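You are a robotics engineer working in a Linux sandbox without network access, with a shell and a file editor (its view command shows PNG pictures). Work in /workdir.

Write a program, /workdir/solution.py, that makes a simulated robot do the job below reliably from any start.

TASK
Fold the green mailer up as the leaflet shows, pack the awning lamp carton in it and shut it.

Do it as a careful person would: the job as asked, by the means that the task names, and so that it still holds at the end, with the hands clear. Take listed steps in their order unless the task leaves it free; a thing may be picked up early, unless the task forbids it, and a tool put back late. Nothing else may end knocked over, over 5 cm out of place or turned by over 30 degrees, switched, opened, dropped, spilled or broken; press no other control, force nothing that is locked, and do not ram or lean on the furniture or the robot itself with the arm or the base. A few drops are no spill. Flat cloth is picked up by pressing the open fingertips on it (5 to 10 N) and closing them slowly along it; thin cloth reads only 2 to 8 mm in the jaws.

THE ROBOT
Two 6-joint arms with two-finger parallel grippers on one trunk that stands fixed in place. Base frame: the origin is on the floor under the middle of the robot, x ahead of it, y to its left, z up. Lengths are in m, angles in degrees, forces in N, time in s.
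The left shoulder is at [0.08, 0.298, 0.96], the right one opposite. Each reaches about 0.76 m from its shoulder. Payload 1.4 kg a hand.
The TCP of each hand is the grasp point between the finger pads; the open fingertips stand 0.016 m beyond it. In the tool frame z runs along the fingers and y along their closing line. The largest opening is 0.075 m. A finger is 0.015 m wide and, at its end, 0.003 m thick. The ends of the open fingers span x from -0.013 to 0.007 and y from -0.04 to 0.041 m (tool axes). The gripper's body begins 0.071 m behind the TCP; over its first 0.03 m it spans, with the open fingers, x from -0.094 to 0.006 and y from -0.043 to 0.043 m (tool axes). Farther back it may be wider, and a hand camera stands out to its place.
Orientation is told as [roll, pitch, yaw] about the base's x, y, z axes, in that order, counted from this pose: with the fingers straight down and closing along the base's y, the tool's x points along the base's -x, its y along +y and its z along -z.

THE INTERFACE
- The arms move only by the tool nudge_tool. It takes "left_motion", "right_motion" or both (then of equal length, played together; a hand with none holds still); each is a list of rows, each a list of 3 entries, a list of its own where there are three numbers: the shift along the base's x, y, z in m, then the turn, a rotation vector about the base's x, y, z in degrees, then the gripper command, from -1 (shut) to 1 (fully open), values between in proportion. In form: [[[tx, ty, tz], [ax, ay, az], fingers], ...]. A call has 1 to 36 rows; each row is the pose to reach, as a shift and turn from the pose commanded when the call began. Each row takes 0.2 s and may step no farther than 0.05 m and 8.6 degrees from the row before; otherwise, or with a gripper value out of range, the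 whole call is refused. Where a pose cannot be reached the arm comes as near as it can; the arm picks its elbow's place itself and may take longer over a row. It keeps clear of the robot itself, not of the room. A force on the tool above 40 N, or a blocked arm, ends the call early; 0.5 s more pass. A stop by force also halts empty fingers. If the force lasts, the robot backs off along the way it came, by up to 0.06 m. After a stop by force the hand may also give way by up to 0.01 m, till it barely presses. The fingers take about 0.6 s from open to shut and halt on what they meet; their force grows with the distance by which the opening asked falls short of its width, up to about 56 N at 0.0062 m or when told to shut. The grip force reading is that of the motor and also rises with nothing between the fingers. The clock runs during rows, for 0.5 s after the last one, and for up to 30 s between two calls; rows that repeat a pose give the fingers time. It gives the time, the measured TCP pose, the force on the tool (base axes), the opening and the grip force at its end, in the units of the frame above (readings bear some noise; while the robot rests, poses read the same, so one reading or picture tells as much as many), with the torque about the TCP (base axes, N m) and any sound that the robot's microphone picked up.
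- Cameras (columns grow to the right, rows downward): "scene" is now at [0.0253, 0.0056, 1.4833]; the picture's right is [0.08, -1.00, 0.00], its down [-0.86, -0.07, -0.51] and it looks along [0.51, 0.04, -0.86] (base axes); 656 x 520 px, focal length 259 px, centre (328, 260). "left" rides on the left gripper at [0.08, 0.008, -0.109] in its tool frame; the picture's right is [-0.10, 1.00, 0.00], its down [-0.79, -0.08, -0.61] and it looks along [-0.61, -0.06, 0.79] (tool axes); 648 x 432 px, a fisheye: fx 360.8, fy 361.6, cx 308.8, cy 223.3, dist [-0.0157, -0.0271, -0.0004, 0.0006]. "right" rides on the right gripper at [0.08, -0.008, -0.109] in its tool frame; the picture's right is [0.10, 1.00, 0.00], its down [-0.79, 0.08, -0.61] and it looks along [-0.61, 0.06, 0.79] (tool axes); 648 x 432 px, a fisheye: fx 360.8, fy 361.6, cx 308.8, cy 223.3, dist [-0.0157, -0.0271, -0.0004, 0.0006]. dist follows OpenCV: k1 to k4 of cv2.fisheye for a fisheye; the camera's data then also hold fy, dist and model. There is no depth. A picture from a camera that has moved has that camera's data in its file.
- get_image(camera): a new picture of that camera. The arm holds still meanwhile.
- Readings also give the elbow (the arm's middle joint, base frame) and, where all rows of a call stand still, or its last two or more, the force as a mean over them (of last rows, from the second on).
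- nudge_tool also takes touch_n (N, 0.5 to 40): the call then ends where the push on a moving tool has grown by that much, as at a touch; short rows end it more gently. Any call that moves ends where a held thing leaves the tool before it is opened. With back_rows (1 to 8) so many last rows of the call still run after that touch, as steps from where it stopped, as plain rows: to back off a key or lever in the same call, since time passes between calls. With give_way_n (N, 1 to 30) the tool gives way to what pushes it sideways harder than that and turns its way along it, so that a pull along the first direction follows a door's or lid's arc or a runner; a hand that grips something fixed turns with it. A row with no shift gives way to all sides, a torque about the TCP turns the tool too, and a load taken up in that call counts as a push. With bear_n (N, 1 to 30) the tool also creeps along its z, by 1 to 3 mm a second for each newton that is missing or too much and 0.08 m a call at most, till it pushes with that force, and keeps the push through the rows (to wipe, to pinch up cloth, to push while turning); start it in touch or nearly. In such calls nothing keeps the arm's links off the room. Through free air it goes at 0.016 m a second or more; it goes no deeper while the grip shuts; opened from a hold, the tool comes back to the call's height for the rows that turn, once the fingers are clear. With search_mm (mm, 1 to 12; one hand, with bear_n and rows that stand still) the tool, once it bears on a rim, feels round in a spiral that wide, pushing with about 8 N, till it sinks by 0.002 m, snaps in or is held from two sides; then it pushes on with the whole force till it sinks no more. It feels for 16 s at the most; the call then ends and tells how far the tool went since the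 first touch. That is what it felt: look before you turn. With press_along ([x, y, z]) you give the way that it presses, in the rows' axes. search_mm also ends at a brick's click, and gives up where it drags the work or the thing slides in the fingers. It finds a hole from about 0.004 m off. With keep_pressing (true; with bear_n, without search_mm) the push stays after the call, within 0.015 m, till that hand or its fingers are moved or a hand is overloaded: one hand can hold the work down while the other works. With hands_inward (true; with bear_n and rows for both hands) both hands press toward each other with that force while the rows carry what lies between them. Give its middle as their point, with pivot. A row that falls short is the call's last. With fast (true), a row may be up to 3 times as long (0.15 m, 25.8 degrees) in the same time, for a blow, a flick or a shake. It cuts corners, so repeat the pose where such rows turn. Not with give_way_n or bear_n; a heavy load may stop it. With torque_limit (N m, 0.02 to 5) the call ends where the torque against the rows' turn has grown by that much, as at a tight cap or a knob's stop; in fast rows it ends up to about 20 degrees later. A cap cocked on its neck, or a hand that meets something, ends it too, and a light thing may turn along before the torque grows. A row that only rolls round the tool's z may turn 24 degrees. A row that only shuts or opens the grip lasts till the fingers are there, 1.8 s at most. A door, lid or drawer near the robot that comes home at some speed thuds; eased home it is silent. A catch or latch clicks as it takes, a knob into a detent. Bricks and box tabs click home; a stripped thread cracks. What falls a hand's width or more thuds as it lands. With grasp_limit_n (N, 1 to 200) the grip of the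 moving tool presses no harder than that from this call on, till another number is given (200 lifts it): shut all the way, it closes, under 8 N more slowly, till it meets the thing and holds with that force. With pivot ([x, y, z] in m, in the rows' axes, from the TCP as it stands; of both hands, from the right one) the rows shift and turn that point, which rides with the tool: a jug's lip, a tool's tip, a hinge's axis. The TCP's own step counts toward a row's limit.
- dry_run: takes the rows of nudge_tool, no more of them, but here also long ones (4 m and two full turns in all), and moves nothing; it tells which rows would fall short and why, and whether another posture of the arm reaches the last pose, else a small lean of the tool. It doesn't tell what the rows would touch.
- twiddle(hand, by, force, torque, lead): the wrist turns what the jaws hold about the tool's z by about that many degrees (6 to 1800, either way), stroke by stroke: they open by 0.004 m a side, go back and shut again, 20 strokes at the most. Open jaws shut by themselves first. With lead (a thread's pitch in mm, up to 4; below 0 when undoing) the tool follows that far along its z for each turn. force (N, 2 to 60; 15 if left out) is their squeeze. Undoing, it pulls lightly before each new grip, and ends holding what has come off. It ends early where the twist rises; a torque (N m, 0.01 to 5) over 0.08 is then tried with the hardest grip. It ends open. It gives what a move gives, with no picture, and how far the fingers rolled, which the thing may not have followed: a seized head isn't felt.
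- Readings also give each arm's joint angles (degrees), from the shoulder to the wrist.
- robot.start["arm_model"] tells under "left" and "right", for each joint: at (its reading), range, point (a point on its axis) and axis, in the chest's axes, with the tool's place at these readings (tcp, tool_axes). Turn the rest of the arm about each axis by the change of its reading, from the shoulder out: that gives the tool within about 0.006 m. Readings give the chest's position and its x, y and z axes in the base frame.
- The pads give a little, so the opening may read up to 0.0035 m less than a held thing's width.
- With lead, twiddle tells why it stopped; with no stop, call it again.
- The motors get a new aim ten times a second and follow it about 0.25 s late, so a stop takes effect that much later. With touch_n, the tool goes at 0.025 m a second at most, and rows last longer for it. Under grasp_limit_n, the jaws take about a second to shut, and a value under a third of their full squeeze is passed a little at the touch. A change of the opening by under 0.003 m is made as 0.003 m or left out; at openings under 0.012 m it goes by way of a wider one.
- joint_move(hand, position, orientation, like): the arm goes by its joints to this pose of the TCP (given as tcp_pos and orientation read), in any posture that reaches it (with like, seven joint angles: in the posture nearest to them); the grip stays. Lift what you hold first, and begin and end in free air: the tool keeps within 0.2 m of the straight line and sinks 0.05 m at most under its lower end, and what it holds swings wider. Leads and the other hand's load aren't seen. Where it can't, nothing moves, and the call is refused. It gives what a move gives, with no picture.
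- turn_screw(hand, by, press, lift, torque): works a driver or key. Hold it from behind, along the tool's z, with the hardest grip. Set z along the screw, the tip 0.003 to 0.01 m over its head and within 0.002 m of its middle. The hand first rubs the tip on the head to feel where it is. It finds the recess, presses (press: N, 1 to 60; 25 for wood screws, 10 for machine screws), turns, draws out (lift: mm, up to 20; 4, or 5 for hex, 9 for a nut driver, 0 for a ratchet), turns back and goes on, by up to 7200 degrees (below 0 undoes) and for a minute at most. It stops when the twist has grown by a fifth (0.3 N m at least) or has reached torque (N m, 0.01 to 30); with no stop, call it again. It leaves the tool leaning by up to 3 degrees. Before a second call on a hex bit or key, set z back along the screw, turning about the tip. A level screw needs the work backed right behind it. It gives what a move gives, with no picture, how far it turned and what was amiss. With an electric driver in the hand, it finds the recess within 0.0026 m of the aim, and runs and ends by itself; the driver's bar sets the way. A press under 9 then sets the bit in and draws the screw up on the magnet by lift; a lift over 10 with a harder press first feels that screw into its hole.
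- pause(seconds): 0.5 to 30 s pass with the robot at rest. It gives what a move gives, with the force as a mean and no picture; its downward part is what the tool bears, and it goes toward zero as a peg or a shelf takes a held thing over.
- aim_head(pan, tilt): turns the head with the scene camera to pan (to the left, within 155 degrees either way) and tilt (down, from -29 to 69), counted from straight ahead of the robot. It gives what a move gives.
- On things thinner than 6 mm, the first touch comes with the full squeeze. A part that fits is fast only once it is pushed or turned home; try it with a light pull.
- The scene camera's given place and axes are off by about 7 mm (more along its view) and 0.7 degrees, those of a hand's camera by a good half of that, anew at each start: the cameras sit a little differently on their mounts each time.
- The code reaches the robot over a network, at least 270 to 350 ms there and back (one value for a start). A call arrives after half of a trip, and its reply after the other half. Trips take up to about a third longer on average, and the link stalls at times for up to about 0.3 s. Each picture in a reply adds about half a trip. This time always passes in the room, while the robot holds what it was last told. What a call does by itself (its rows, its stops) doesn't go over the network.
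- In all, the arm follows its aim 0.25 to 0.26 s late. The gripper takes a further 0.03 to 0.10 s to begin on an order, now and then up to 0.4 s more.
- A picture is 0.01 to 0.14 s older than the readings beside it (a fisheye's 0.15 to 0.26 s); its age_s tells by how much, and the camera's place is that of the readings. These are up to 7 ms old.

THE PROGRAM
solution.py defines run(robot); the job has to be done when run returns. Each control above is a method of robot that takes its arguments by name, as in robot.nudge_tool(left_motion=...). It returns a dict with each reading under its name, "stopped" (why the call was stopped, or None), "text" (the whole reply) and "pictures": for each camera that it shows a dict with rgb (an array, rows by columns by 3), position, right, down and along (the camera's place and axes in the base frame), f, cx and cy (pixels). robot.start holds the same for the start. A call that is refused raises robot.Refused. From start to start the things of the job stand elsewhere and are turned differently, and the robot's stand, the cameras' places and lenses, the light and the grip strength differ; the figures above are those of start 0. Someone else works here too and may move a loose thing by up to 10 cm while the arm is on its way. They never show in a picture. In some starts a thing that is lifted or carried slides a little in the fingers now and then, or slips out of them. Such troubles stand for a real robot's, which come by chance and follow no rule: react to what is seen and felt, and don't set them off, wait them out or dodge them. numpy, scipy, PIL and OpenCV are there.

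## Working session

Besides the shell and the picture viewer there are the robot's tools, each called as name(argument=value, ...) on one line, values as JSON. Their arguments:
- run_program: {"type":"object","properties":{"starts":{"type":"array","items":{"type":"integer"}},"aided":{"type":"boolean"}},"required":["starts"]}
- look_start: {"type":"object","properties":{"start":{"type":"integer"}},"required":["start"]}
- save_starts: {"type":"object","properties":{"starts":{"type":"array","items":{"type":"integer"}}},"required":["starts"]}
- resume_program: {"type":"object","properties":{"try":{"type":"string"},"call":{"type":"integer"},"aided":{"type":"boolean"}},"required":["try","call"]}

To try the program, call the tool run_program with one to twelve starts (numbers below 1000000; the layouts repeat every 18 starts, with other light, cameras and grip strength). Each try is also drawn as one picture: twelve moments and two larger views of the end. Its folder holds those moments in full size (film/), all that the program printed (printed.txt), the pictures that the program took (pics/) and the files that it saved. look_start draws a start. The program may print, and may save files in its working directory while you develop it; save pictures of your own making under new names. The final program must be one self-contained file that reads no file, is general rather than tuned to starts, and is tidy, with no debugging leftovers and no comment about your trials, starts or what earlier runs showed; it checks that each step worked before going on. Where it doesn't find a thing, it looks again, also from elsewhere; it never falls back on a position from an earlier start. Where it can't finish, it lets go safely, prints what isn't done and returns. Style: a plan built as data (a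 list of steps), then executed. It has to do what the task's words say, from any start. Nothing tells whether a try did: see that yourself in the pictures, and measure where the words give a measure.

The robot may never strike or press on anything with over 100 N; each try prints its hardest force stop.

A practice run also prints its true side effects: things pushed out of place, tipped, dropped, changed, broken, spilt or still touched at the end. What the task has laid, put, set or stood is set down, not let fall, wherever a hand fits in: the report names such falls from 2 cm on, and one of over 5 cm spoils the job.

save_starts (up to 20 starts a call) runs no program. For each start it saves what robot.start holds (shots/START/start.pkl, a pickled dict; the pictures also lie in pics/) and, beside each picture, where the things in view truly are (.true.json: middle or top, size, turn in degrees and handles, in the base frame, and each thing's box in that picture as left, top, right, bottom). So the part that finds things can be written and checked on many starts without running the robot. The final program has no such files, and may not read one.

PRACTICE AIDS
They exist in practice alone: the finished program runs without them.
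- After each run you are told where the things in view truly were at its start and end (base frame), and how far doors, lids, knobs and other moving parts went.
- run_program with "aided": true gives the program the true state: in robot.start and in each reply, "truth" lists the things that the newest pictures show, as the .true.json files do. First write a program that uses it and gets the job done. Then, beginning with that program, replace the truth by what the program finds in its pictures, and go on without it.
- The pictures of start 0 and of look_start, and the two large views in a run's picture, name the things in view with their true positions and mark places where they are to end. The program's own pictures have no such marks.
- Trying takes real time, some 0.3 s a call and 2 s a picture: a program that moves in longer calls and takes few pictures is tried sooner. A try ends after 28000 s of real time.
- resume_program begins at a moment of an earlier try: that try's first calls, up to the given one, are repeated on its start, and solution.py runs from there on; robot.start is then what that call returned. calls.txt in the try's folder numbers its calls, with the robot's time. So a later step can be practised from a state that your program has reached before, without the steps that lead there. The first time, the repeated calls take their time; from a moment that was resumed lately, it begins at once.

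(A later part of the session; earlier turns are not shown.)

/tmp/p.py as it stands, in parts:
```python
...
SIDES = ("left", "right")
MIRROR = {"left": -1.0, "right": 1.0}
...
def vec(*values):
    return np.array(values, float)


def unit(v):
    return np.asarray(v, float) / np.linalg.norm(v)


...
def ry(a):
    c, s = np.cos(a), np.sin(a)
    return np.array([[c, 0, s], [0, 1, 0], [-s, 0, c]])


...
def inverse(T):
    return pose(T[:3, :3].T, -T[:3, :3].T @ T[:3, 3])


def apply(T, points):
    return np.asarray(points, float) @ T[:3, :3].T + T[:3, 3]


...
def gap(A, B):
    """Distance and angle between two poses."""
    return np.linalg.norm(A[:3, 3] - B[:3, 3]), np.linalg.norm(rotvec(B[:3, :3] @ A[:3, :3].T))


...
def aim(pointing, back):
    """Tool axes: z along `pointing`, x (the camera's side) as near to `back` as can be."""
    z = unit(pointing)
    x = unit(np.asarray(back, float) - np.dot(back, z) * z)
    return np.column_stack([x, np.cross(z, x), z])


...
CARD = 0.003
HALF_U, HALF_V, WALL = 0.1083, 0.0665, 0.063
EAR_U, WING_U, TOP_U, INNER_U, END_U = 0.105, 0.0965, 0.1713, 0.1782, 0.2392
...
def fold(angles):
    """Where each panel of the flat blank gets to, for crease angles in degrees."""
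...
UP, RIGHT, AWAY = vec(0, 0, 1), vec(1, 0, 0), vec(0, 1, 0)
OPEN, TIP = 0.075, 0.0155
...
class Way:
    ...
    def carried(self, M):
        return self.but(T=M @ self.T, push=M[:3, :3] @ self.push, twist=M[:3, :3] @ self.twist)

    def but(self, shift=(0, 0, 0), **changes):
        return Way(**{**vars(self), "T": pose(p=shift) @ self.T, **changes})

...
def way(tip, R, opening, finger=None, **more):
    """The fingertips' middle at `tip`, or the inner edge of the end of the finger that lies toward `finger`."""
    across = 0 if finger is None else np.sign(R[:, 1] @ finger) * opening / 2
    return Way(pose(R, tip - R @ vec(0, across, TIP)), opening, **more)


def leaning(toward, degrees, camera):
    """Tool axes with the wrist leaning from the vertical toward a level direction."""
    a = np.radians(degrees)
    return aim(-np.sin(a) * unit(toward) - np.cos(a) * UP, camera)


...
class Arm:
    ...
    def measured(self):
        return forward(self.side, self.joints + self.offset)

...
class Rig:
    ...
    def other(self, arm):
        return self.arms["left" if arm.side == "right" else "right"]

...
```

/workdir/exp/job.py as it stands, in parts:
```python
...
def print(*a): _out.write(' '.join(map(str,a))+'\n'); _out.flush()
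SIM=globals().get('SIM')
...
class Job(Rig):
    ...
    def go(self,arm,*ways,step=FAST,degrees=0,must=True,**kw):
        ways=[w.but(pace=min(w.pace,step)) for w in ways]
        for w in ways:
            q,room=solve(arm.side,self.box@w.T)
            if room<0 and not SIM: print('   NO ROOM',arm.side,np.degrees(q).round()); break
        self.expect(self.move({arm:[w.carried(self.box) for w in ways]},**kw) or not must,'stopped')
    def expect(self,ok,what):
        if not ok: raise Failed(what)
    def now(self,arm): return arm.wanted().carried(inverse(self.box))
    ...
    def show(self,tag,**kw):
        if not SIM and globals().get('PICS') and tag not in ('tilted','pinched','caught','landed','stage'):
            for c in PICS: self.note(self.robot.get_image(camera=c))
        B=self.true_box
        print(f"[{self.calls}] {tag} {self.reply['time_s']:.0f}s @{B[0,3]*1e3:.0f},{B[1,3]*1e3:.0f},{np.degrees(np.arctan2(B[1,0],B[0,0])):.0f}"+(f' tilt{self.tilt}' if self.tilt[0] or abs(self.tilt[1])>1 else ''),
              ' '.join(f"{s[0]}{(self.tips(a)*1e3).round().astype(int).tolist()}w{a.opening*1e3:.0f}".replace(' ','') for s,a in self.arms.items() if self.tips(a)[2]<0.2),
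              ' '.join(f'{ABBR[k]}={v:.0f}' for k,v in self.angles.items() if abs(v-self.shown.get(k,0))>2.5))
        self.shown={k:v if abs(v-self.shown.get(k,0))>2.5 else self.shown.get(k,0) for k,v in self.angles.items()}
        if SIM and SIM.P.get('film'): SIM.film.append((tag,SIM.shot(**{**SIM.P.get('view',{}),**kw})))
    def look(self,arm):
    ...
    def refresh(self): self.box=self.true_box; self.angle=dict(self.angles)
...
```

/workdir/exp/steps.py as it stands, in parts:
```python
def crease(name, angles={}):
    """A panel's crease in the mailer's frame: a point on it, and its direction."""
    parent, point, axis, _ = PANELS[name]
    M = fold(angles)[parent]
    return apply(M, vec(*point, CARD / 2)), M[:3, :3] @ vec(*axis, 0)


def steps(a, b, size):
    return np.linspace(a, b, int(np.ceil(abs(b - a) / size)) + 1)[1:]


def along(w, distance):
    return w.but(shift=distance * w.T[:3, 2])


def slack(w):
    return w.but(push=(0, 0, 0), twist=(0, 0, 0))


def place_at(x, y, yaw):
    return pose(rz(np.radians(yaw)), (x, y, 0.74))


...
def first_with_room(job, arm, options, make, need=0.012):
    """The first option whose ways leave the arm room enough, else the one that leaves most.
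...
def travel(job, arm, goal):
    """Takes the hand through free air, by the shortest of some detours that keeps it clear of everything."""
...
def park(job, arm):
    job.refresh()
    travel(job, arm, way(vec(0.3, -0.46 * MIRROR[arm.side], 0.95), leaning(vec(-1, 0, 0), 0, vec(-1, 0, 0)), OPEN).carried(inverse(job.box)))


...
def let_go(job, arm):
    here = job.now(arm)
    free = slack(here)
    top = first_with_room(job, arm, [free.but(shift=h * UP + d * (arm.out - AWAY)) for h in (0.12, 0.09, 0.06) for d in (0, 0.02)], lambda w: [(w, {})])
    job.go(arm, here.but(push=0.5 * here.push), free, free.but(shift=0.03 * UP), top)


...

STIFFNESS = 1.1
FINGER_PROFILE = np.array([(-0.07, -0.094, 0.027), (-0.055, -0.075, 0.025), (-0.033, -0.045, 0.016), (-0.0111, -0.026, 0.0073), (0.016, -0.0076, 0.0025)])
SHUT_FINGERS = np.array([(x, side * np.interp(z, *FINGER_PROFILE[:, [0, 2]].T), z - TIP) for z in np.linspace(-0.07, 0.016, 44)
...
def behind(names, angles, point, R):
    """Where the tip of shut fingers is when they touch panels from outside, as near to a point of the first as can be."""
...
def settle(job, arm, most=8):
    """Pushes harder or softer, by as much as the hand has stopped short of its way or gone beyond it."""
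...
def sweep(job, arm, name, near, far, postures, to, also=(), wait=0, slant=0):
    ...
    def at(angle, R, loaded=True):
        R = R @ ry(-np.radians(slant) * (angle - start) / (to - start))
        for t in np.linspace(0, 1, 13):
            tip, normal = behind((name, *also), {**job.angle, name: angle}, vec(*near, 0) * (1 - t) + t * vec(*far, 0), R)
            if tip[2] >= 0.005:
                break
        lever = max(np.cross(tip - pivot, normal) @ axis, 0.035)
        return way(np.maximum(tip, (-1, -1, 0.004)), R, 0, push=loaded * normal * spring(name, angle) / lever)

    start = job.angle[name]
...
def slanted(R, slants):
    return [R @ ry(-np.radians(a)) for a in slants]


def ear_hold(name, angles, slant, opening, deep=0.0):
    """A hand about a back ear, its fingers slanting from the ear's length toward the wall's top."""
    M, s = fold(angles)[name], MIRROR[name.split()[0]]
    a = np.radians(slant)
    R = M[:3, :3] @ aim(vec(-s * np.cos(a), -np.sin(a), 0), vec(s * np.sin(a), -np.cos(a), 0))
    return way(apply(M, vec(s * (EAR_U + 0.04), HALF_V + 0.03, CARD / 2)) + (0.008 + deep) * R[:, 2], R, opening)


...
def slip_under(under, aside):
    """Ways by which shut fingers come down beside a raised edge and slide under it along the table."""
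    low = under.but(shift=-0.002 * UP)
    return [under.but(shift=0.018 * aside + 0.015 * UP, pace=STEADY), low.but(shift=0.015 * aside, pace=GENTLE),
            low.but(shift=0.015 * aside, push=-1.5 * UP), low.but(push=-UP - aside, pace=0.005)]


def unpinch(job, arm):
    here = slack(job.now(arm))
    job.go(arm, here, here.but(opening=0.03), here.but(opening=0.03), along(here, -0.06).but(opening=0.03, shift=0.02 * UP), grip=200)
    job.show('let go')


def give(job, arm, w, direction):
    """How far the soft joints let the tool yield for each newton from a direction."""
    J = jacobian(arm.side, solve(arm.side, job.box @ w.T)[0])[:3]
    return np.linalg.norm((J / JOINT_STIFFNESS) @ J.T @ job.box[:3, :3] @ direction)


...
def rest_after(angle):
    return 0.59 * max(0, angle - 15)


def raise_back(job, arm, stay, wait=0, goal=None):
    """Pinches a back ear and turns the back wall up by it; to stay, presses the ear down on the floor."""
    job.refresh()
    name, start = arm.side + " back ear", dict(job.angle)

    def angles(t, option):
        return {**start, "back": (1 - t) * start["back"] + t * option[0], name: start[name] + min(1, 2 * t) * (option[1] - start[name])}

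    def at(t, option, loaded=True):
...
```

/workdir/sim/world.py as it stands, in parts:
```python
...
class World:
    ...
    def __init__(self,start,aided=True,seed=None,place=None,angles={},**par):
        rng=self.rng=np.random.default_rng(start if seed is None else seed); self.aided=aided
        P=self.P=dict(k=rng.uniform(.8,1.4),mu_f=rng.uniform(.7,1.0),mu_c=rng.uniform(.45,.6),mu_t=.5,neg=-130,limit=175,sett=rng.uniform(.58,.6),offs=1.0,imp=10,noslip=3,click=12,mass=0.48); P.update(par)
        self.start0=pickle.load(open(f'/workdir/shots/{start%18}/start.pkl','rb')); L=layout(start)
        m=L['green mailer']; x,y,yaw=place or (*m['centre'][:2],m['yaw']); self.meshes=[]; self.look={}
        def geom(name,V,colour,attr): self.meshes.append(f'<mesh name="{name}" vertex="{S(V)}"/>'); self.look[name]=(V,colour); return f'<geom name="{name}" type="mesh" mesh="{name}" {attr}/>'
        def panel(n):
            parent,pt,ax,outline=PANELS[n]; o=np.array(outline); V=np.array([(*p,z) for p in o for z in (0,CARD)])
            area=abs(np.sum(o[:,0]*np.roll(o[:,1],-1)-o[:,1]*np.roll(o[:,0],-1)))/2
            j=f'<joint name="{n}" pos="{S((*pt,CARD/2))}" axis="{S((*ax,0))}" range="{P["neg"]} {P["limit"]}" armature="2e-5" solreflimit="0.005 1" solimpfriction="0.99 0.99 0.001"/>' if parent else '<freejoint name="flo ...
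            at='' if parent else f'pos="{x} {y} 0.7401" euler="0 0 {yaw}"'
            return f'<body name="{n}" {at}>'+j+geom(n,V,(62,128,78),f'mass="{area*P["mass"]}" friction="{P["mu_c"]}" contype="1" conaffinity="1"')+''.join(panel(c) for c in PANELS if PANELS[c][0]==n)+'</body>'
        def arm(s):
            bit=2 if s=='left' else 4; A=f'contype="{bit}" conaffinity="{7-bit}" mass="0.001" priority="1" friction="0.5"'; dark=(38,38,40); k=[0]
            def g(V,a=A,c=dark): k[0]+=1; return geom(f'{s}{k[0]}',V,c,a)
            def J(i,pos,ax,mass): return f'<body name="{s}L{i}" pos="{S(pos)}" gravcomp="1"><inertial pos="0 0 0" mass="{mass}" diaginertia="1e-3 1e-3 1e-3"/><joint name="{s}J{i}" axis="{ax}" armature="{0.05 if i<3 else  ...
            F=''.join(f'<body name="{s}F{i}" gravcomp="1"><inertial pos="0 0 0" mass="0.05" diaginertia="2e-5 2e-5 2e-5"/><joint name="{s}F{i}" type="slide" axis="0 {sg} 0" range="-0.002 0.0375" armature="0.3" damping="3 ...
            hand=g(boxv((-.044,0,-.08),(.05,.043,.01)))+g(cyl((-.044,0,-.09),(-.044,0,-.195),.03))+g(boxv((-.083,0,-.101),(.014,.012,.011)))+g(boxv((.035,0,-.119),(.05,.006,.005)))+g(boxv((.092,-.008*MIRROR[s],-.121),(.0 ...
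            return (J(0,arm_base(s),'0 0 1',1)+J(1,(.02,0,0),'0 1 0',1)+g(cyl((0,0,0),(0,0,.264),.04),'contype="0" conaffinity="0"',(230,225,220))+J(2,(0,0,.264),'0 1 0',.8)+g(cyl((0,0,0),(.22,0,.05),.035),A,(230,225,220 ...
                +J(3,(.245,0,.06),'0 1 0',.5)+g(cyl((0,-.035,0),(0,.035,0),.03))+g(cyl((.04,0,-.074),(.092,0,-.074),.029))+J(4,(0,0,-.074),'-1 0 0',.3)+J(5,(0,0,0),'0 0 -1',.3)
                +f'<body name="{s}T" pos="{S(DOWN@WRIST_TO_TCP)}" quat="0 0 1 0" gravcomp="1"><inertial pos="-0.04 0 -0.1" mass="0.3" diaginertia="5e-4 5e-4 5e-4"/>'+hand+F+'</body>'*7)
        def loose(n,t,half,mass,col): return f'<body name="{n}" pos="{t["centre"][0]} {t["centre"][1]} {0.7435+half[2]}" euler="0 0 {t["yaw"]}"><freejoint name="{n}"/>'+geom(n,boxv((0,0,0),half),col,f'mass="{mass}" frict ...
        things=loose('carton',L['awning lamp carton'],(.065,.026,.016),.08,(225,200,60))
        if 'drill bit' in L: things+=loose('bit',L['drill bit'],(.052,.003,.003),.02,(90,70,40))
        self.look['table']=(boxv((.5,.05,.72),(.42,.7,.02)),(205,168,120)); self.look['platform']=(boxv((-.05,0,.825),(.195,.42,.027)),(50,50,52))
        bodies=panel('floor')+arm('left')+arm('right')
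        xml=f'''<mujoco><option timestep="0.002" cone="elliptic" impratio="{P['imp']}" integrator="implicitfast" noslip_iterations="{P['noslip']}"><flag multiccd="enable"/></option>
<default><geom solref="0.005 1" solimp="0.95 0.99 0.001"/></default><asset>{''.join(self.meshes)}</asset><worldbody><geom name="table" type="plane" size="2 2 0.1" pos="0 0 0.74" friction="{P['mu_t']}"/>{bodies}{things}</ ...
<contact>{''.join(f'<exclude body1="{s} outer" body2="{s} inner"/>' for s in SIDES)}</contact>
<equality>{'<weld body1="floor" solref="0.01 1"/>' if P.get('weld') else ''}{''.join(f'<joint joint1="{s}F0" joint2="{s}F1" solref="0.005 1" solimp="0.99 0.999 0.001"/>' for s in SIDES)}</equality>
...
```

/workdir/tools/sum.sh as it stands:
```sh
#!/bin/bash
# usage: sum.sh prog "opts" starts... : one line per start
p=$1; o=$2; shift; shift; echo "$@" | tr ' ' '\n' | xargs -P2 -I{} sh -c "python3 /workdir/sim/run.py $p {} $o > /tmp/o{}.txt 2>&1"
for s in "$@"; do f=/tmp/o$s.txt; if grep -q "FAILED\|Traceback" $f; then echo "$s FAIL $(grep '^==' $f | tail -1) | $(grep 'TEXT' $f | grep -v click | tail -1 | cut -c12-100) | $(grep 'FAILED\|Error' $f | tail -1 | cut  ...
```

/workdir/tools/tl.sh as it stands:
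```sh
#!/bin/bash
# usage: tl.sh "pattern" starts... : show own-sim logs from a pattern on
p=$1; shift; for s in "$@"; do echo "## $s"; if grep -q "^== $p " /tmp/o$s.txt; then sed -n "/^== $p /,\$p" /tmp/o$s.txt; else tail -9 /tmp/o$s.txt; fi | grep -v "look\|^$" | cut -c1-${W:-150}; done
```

```bash
cd /workdir && cp exp/steps.py exp/steps_c10a.py && python3 - <<'E'
import re
w=open('sim/world.py').read()
w=w.replace("mu_f=rng.uniform(.7,1.0),mu_c=rng.uniform(.45,.6),mu_t=.5,neg=-130","mu_f=rng.uniform(.48,.62),mu_c=rng.uniform(.42,.5),neg=-175").replace("k=rng.uniform(.8,1.4)","k=rng.uniform(.8,1.3)")
w=w.replace("""friction="{P['mu_t']}"/>{bodies}""","""friction="{P['mu_c']}"/>{bodies}""")
# finger-table pairs with high friction
w=w.replace("""<contact>{''.join(""","""<contact>{''.join(f'<pair geom1="table" geom2="{s}{k}" friction="1 1 0.003 0.0001 0.0001" solref="0.005 1" solimp="0.95 0.99 0.001"/>' for s in SIDES for k in (1,4))}{''.join(""")
open('sim/world.py','w').write(w)

s=open('exp/steps.py').read()
def swap(name,new):
    global s
    a=s.index(f"def {name}("); m=re.search(r"\n\n\n(?=\S)",s[a:]); b=a+m.start() if m else len(s)
    s=s[:a]+new.strip('\n')+s[b:]
def drop(name):
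    global s
    a=s.index(f"def {name}("); m=re.search(r"\n\n\n(?=\S)",s[a:]); s=s[:a]+(s[a+m.end():] if m else '')
swap('pry','''
def pry_way(name, option, z, lean, push=(0, 0, 0), opening=OPEN, inward=0.0):
    """The open hand over a flat panel, one fingertip just short of its crease and the other just beyond its end."""
    root, out, length, camera = STARTS[name]
    a = np.radians(option[1])
    return way(root + (length + 0.006 - OPEN + inward) * out + (z + 0.006 * abs(np.sin(a))) * UP, leaning(out, lean, camera) @ ry(-a), opening, -out, push=push)


def pry_option(job, arm, name):
    return first_with_room(job, arm, [(tilt, slant) for tilt in (38, 33) for slant in range(0, 41, 4)], lambda o: [
        (pry_way(name, o, z, lean, -f * UP), {}) for z, lean, f in ((0.06, 3, 0), (0, 3, 0), (0, 3, 11), (0, -o[0], 11), (0.04, -o[0], 0))])


def pry(job, arm, name, again=2):
    """Starts a flat panel: one finger holds its root down, the other lifts its end by friction."""
    job.refresh()
    _, out, length, _ = STARTS[name]
    option, variant = pry_option(job, arm, name), job.memo.get('variant', 0)

    def at(*args, **more):
        return pry_way(name, option, *args, **more)

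    level = 3.0
    travel(job, arm, at(0.05, level))
    job.look(arm)
    job.go(arm, at(0.022, level), step=0.02)
    job.look(arm)
    press = -min(15, *(0.054 / give(job, arm, at(0, a), UP) for a in (level, -option[0]))) * UP
    job.go(arm, at(0.009, level), *[at(CARD, level, t * press) for t in (0, 0.2, 0.45, 0.7, 1, 1)], step=0.004)
    job.show('landed')
    if variant == 0:
        job.go(arm, *[at(CARD, a, press, length - 0.003, 0.003) for a in (1.2, 1.2, 0.6, 0.6)], grip=200)
        job.show('narrowed')
        leans, inward = [0, -1.5, *np.linspace(-4, -option[0], 10)], 0.005
    else:
        leans, inward = [*np.arange(level, -2, -0.4), -2.8, -4, -5.7, *np.linspace(-8, -option[0], 10)], 0.003
    job.go(arm, *[at(CARD + 0.0025 * np.sin(np.radians(max(0, -a))), a, press, length, inward).but(opening=0) for a in leans], grip=round(-0.42 * press[2], 1), must=False)
    print('   press', press[2].round(1), option, variant)
    job.show('tilted')
    here = job.now(arm).but(opening=OPEN)
    here = here.but(shift=(OPEN - arm.opening + 0.004) / 2 * np.sign(here.T[:3, 1] @ out) * here.T[:3, 1])
    job.go(arm, here.but(push=0.5 * here.push), slack(here).but(shift=0.005 * UP), slack(here).but(shift=0.04 * UP), at(0.07, -10), grip=200)
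    job.show('pried')
    job.refresh()
    if job.angle[name] < 8 and again:
        job.memo['variant'] = 1 - variant
        return pry(job, arm, name, again - 1)
    job.expect(job.angle[name] > 8, 'pry')


# Where a flat panel is started: a point on its crease, the way to its end, its length, and the camera's side.
STARTS = {"front": (vec(-0.035, -HALF_V, 0), -AWAY, 0.0629, -RIGHT),
          **{f"{side} inner": (s * INNER_U * RIGHT, s * RIGHT, 0.061, -AWAY) for side, s in MIRROR.items()},
          **{f"{side} wing": (vec(s * WING_U, 0.208, 0), s * RIGHT, 0.0542, -AWAY) for side, s in MIRROR.items()}}
''')
swap('spring','''
def spring(name, angle, start=0.0):
    """The moment with which a crease resists when it is folded on from where it rested."""
    length = {"front": 0.21, "back": 0.21, "lid": 0.19, "flap": 0.185, "ear": 0.058, "outer": 0.133, "top": 0.127, "wing": 0.12, "inner": 0.127}
    sense = np.sign(angle - start)
    bent = sense * angle - max(sense * start, 0.59 * (sense * angle - 15))
    return sense * STIFFNESS * length[name.split()[-1]] * np.radians(bent + min(5, bent))
''')
s=s.replace("STIFFNESS = 1.1\n","STIFFNESS = 1.0\n")
s=s.replace('''        for t in np.linspace(0, 1, 13):
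            tip, normal = behind((name, *also), {**job.angle, name: angle}, vec(*near, 0) * (1 - t) + t * vec(*far, 0), R)
            if tip[2] >= 0.005:
                break
        lever = max(np.cross(tip - pivot, normal) @ axis, 0.035)
        return way(np.maximum(tip, (-1, -1, 0.004)), R, 0, push=loaded * normal * spring(name, angle) / lever)
''','''        angles = {**job.angle, name: angle}
        edge = end_at(angle)
        lowest = 0.005 + (0.85 * (end_at(min(angle, 60))[2] - end_at(start)[2]) if angle < 90 and flat else 0)
        for t in np.linspace(0, 1, 25):
            aimed = vec(*near, 0) * (1 - t) + t * vec(*far, 0)
            tip, normal = behind((name, *also), angles, aimed, R)
            if tip[2] >= lowest:
                break
        on_edge = np.clip(normal @ R[:, 2] / -0.3, 0, 1)
        toward = unit(normal - 0.65 * on_edge * (normal @ R[:, 2]) * R[:, 2])
        lever = max(np.cross(tip + on_edge * (edge - tip) - pivot, toward) @ axis, 0.03)
        return way(np.maximum(tip, (-1, -1, 0.004)), R, 0, push=loaded * toward * spring(name, angle, start) / lever)

    def end_at(angle):
        return apply(fold({**job.angle, name: angle})[(name, *also)[-1]], vec(*far, 0))
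''')
for n in ('ear_hold','raise_back','drag','slide'): drop(n)
s=s.rstrip('\n')+'''


def pinching(name, angles, slant, opening=0.0, deep=0.024):
    """A hand whose jaws have a side panel's end between them; with slant the wrist lies toward the robot."""
    root, out, length, camera = STARTS[name]
    M = fold(angles)[name]
    return way(apply(M, root + (length - deep) * out + CARD / 2 * UP), M[:3, :3] @ aim(-out, camera) @ ry(-np.radians(slant)), opening)


def loaded(w, angles, start, names):
    """A pinching hand's way with the least push and twist that hold creases at their angles."""
    tip, arm_of_twist = apply(w.T, vec(0, 0, TIP)), 0.015
    rows = [np.r_[np.cross(axis, tip - pivot), arm_of_twist * axis] for pivot, axis in (crease(n, angles) for n in names)]
    effort = np.linalg.lstsq(rows, [spring(n, angles[n], start[n]) for n in names], rcond=None)[0]
    return w.but(push=effort[:3], twist=arm_of_twist * effort[3:])


def pinch(job, arm, name, angles, slant):
    """Takes a panel's end between the jaws; one that lies low is scooped up to the angle given."""
    low = angles[name] != job.angle[name]
    around = pinching(name, angles, slant, 0.056 if low else 0.036)
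    aside = unit(-around.T[:3, 2] * (1, 1, 0)) if low else -around.T[:3, 2]
    travel(job, arm, around.but(shift=0.03 * aside + 0.04 * UP if low else 0.06 * aside))
    job.look(arm)
    if low:
        lowest = around.T[2, 3] + TIP * around.T[2, 2] - 0.03 * abs(around.T[2, 1]) - 0.007 * abs(around.T[2, 0])
        around = around.but(shift=(0.002 - lowest) * UP)
        job.go(arm, *slip_under(around, aside))
    else:
        job.go(arm, along(around, -0.04), around, step=0.02)
    job.go(arm, *[around.but(opening=0)] * 3, grip=200)
    job.show('pinched')
    job.expect(0.0005 < arm.opening < 0.006, 'pinch')
    job.refresh()


def drag(job, arm, name, goal):
    """Takes a started panel and draws the flat blank to a place by it."""
    job.refresh()
    moved = inverse(job.box) @ goal
    option = first_with_room(job, arm, [(a, g) for g in range(0, 41, 5) for a in (45, 52)], lambda o: [
        (pinching(name, {**job.angle, name: o[0]}, o[1], 0.056).but(shift=h * UP).carried(M), {}) for h in (0, 0.04) for M in (np.eye(4), moved)])
    pinch(job, arm, name, {**job.angle, name: option[0]}, option[1])
    shift_to(job, arm, goal)
    job.go(arm, slack(job.now(arm)).but(opening=0.05), job.now(arm).but(opening=0.05, shift=0.03 * STARTS[name][1] + 0.02 * UP), job.now(arm).but(opening=0.05, shift=0.04 * STARTS[name][1] + 0.06 * UP))
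    job.show('let go')


def shift_to(job, arm, goal):
    for _ in range(3):
        job.refresh()
        if gap(job.box, goal)[0] < 0.008 and gap(job.box, goal)[1] < 0.035:
            break
        job.go(arm, job.now(arm).carried(inverse(job.box) @ goal), step=0.02)
        job.show('dragged')
    job.refresh()


def raise_back(job, arm, wall=155, lid=35):
    """Carries the lid by a wing so that the back wall is folded over forward and the lid backward."""
    job.refresh()
    name, start = arm.side + " wing", dict(job.angle)

    def angles(t):
        back = start["back"] + t * (wall - start["back"])
        return {**start, "back": back, "lid": min(back, lid * (0.4 + 0.6 * t)) - back}

    def at(state, slant):
        return pinching(name, state, slant, deep=0.028)

    slant = first_with_room(job, arm, range(0, 41, 5), lambda g: [(along(at(start, g), -0.06).but(opening=0.036), {})] + [(at(angles(t), g), angles(t)) for t in (0, 0.3, 0.6, 1)])
    pinch(job, arm, name, start, slant)
    for a, b in ((0, 0.3), (0.3, 0.58), (0.58, 0.78), (0.78, 0.9), (0.9, 1)):
        job.go(arm, *[loaded(at(angles(t), slant), angles(t), start, ["back", "lid"]) for t in steps(a, b, 0.04)], step=0.015)
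        job.show('stage'); print('      want', round(angles(b)['back']), round(angles(b)['lid']), 'err', ((inverse(job.box) @ arm.measured() - job.now(arm).T)[:3, 3] * 1e3).round(), 'ff', job.now(arm).push.round(1))
    settle(job, arm)
    job.show('swept')
    end = angles(1)
    rest = {**start, "back": rest_after(end["back"]), "lid": -rest_after(-end["lid"])}
    job.go(arm, *[at({n: end[n] + t * (rest[n] - end[n]) for n in end}, slant) for t in steps(0, 1, 0.12)], step=0.02)
    job.show('rests')
'''
open('exp/steps.py','w').write(s)
E
cat > exp/m5.py <<'E'
def leave(job,arm): let_go(job,arm); park(job,arm)
def move_on(job,arm,goal):
    shift_to(job,arm,goal); unpinch(job,arm)
def plan(job):
    s=job.memo.setdefault('side','left' if job.box[1,3]>0 else 'right'); L=job.arms[s]; R=job.other(L); o=L.out; m=MIRROR[s]
    if 'variant' not in job.memo: job.memo['variant']=SIM.P.get('variant',0) if SIM else int(job.robot.start['pictures']['scene']['f']*10)%2
    W=(SIM and SIM.P.get('W')) or globals().get('WORK',(0.41,0.17,-90)); W=(W[0],-m*W[1],W[2] if m<0 else -180-W[2]); W1=(0.32,*W[1:])
    across=[(b,l) for l in (25,35,45) for b in (90,70,50,30)]; far=[(b,l) for l in (40,35,46) for b in (90,70,50,30)]
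    def flap(a): g=MIRROR[a.side]; return (sweep,a,a.side+' outer',(g*0.158,-0.005),(g*0.238,-0.005),slanted(leaning(a.out,45,-AWAY),range(8,41,4)),92,(a.side+' top',a.side+' inner'))
    def front_ear(a): g=MIRROR[a.side]; return (sweep,a,a.side+' front ear',(g*0.148,-0.1),(g*0.166,-0.1),[leaning(a.out,l,c) for l in (15,25,35,5) for c in (a.out,a.out-0.5*AWAY,a.out-AWAY)],168)
    def back_ear(a): g=MIRROR[a.side]; return (sweep,a,a.side+' back ear',(g*0.147,0.1),(g*0.1665,0.1),[leaning(-AWAY+k*a.out,l,-AWAY+c*a.out) for l in (15,25,35) for k in (0.5,1,2,0) for c in (0,1,5)],168)
    def wing(a): g=MIRROR[a.side]; return (sweep,a,a.side+' wing',(g*0.134,0.208),(g*0.150,0.208),slanted(leaning(a.out,40,-AWAY),range(0,41,4)),170)
    def holder(a,u=0.02,v=-0.005,f=14): return (hold,a,u*a.out+v*AWAY,across,f)
    return [(park,R),(pry,L,s+' wing'),(drag,L,s+' wing',place_at(*W1)),(pry,L,R.side+' wing'),(stand_by,L),   #0..4
      holder(R,0.03,0.19,10),wing(L),(stand_by,R),holder(L,0.02,0.18,10),wing(R),(stand_by,L),                     #5..10
      holder(R,0.0,-0.035),(raise_back,L),(let_go,R),(move_on,L,place_at(*W)),(park,R),                             #11..15
      (pry,L,s+' inner'),(pry,L,R.side+' inner'),(pry,L,'front'),(stand_by,L),                                      #16..19
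      (hold,R,-0.05*o+0.014*AWAY,far,14),
      (sweep,L,'front',(-m*0.0,-0.116),(-m*0.0,-0.1285),[leaning(-AWAY,l,o) for l in (35,30,25,20,15,10)],160,(),0,38),
      front_ear(L),back_ear(L),(stand_by,R),holder(L),front_ear(R),back_ear(R),                                     #22..27
      flap(R),(roll,R,False),(stand_by,L),holder(R),flap(L),(roll,L,False),(park,L),(leave,R)]                      #28..35
def main(job):
    P=plan(job); a,b=(SIM and SIM.P.get('range')) or globals().get('RANGE',(0,99))
    for k,(f,*args) in list(enumerate(P))[a:b]:
        print('==',k,f.__name__,args[0].side,args[1] if len(args)>1 and isinstance(args[1],str) else ''); f(job,*args)
E
sed -i "s/'landed','stage')/'landed','narrowed','stage')/" exp/job.py
tools/bx.sh /tmp/p.py exp/steps.py exp/m5.py && tools/sum.sh /tmp/p.py "film=0" 7 13 && tools/tl.sh 0 7 | cut -c1-150 | head -120
```

```text
7 ok clicks=2  sim 412 r
13 FAIL == 2 drag left left wing | left hand out of reach, approached as far as the arm can: rows 3 (left: out of reach [ 19 | [16] FAILED stopped 29s @317,171,-91 l[-188,214,59]w50 LW=20
## 7
== 0 park right 
== 1 pry left left wing
   option 2 of 22 0.023
[6] landed 12s @347,200,-88 l[-120,208,3]w75 
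[7] narrowed 13s @347,200,-88 l[-125,208,4]w52 LW=5
   press -11.7 (38, 8) 0
[8] tilted 16s @347,200,-87 l[-117,208,21]w51 LW=43
[9] pried 19s @345,197,-88 l[-121,209,76]w75 LW=15
== 2 drag left left wing
   option 5 of 18 0.022
[14] pinched 28s @347,176,-90 tilt(1, 1) l[-130,204,40]w2 lid=-3 LW=48
[15] dragged 29s @332,174,-89 l[-129,202,39]w2 lid=0
[16] dragged 30s @321,172,-90 l[-129,202,40]w2 
[17] let go 32s @317,164,-91 l[-183,192,85]w50 LW=22
== 3 pry left right wing
   option 4 of 22 0.032
[22] landed 41s @317,164,-91 l[120,207,4]w75 
[23] narrowed 43s @317,165,-92 l[125,208,6]w52 RW=4
   press -8.7 (38, 16) 0
[24] tilted 46s @316,167,-92 l[117,208,22]w51 RW=41
[25] pried 48s @316,170,-91 l[127,210,80]w75 RW=14
== 4 stand_by left 
== 5 hold right 
   option 6 of 12 0.029
[30] holds 62s @316,170,-91 l[-247,-32,159]w75 r[28,188,7]w0 
== 6 sweep left left wing
   option 2 of 11 0.033
[34] started 71s @316,170,-91 l[-130,206,20]w0 r[28,188,7]w0 LW=40
   settle 2.8 mm 4.7 + 0.7 N
[36] swept 78s @317,170,-91 l[-65,206,11]w0 r[27,188,7]w0 LW=169
[37] left 80s @317,170,-91 l[-133,202,128]w0 r[27,188,7]w0 LW=92
== 7 stand_by right 
   option 1 of 6 0.066
== 8 hold left 
[42] holds 95s @317,170,-91 l[-21,180,6]w0 r[242,-43,146]w75 
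== 9 sweep right right wing
   option 2 of 11 0.034
[46] started 104s @317,170,-91 l[-21,180,6]w0 r[138,207,21]w0 RW=33
[47] swept 109s @315,170,-91 l[-22,182,6]w0 r[60,208,13]w0 RW=167
[48] left 112s @315,170,-91 l[-22,181,6]w0 r[131,205,128]w0 RW=92
== 10 stand_by left 
== 11 hold right 
[53] holds 126s @315,170,-91 l[-241,-37,153]w75 r[0,-34,6]w0 
== 12 raise_back left 
   option 0 of 9 0.003
[58] pinched 135s @315,171,-91 l[-95,208,31]w2 r[0,-34,6]w0 
[59] stage 138s @288,165,-87 l[-93,176,79]w1 r[-10,-16,6]w0 back=13 lid=9
      want 47 -26 err [ -3. -25. -18.] ff [ -0.  -10.   -5.9]
[60] stage 140s @247,168,-88 l[-95,167,100]w2 r[-8,27,6]w0 back=25 lid=6
      want 90 -64 err [ -3. -30. -23.] ff [-0.  -5.1 -6.8]
[61] stage 142s @243,167,-88 l[-95,156,106]w2 r[-9,33,6]w0 lid=14
      want 121 -91 err [ -2. -12. -12.] ff [ 0.  -3.4 -6.8]
[62] stage 143s @241,166,-87 l[-95,151,103]w2 r[-9,35,6]w0 back=20 lid=25
      want 140 -107 err [-3. -1. -5.] ff [ 0.  -2.8 -7. ]
[63] stage 145s @237,165,-87 l[-96,149,94]w2 r[-10,38,6]w0 back=10 lid=38
      want 155 -120 err [-3.  3. -2.] ff [-0.  -2.5 -7.5]
[63] swept 145s @237,165,-87 l[-96,149,94]w2 r[-10,38,6]w0 
[64] rests 148s @262,165,-91 l[-97,173,102]w2 r[-16,36,6]w0 back=32 lid=-7
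== 13 let_go right 
== 14 move_on left 
[66] dragged 152s @414,170,-90 tilt(5, 12) l[-93,173,113]w1 r[5,-123,124]w0 back=12 lid=8 LW=87 RFE=4 RO=3
[67] let go 154s @414,171,-90 l[-86,155,192]w30 r[6,-123,124]w0 back=5 lid=5 RO=-0 RW=89
== 15 park right 
== 16 pry left left inner
[73] landed 167s @414,171,-90 l[-209,0,3]w75 
[74] narrowed 168s @413,173,-91 l[-209,0,3]w59 back=0 LI=4
   press -15.0 (38, 0) 0
[75] tilted 172s @413,174,-90 l[-202,-1,23]w58 back=5 LI=42
[76] pried 174s @413,171,-90 l[-206,1,75]w75 LT=-3 LI=16
== 17 pry left right inner
   option 1 of 22 0.025
[81] landed 183s @413,171,-90 l[209,-1,3]w75 
[82] narrowed 185s @412,168,-90 l[210,-1,4]w58 back=0 RFE=1 RI=4
   press -10.1 (38, 4) 0
[83] tilted 188s @415,168,-91 l[202,-1,23]w57 RT=4 RI=37
[84] pried 190s @417,174,-91 l[210,2,79]w75 back=3 RT=-0 RI=17
== 18 pry left front
   option 1 of 22 0.012
[89] landed 200s @417,174,-91 l[-36,-98,3]w75 
[90] narrowed 202s @413,174,-91 l[-36,-99,4]w61 front=4
   press -15.0 (38, 4) 0
[91] tilted 205s @411,175,-91 l[-36,-91,24]w60 front=42
[92] pried 207s @421,174,-91 l[-34,-102,77]w75 front=15
== 19 stand_by left 
== 20 hold right 
[97] holds 221s @421,174,-91 l[-241,-37,154]w75 r[50,14,7]w0 
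== 21 sweep left front
   option 1 of 6 0.013
[101] started 231s @422,175,-91 l[3,-112,25]w0 r[50,14,7]w0 front=37
[102] swept 236s @430,177,-94 l[4,-31,30]w0 r[48,14,7]w0 front=147 LFE=-10 RFE=-10
[103] left 238s @430,177,-95 l[0,-108,145]w0 r[48,13,7]w0 front=80 LFE=-2 RFE=-2
== 22 sweep left left front ear
[106] started 245s @430,177,-95 l[-151,-75,34]w0 r[48,13,7]w0 LFE=10
[107] swept 250s @430,177,-95 l[-66,-64,35]w0 r[48,13,7]w0 front=67 LFE=165
[108] left 253s @430,177,-94 l[-139,-34,139]w0 r[48,13,7]w0 front=75 LFE=90
== 23 sweep left left back ear
[111] started 262s @430,177,-94 l[-169,99,14]w0 r[48,13,7]w0 
[112] swept 267s @430,177,-94 l[-63,93,7]w0 r[48,13,7]w0 
[113] left 270s @430,177,-94 l[-124,88,149]w0 r[48,13,7]w0 
== 24 stand_by right 
== 25 hold left 
[118] holds 286s @430,177,-94 l[-20,-5,6]w0 r[242,-41,148]w75 
== 26 sweep right right front ear
   option 6 of 12 0.024
[122] started 296s @430,177,-94 l[-20,-5,6]w0 r[149,-73,36]w0 front=81 RFE=10
[123] swept 302s @430,177,-94 l[-20,-5,6]w0 r[67,-65,35]w0 front=68 RFE=165
[124] left 304s @430,177,-94 l[-20,-5,6]w0 r[145,-36,137]w0 front=75 RFE=90
== 27 sweep right right back ear
   option 25 of 36 0.018
[127] started 312s @430,177,-94 l[-20,-5,6]w0 r[207,106,7]w0 
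[128] swept 318s @431,177,-94 l[-20,-5,6]w0 r[68,93,7]w0 
[129] left 321s @431,177,-94 l[-20,-5,6]w0 r[137,77,143]w0 
== 28 sweep right right outer
[132] started 330s @431,177,-94 l[-20,-5,6]w0 r[224,-4,43]w0 RO=9 RT=6 RI=22
[133] swept 334s @431,177,-94 l[-21,-5,6]w0 r[98,-4,73]w0 RFE=101 RO=57 RT=61 RI=51
[134] left 337s @431,177,-94 l[-21,-5,6]w0 r[229,-13,153]w0 RFE=90 RO=26 RT=29 RI=24
== 29 roll right 
   option 2 of 8 0.012
[137] over 344s @432,177,-94 l[-21,-5,6]w0 r[83,-11,63]w58 RFE=98 RO=92 RT=44 RI=37
```

```bash
cd /workdir && wc -l src/*.py exp/*.py sim/*.py
```

```text
    38 src/body.py
    35 src/cam.py
   128 src/fit.py
   133 src/kin.py
    67 src/model.py
   139 src/motion.py
    48 src/mount.py
    33 exp/basic.py
    34 exp/e1.py
    27 exp/e2.py
    31 exp/e3.py
    33 exp/e4.py
    48 exp/e5.py
    39 exp/e6.py
    61 exp/e7.py
    44 exp/e8.py
    31 exp/e9.py
     1 exp/fs.py
   113 exp/hands.py
    79 exp/job.py
    25 exp/m1.py
    21 exp/m1p.py
    25 exp/m2.py
    27 exp/m3.py
    27 exp/m4.py
    25 exp/m5.py
     4 exp/r1.py
   450 exp/steps.py
   425 exp/steps_c10a.py
   421 exp/steps_c8.py
   482 exp/steps_old6.py
    21 exp/x1.py
    10 exp/x2.py
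     7 exp/x3.py
    15 exp/x4.py
    14 exp/x5.py
    20 exp/x6.py
    15 sim/run.py
   200 sim/world.py
  3396 total
```

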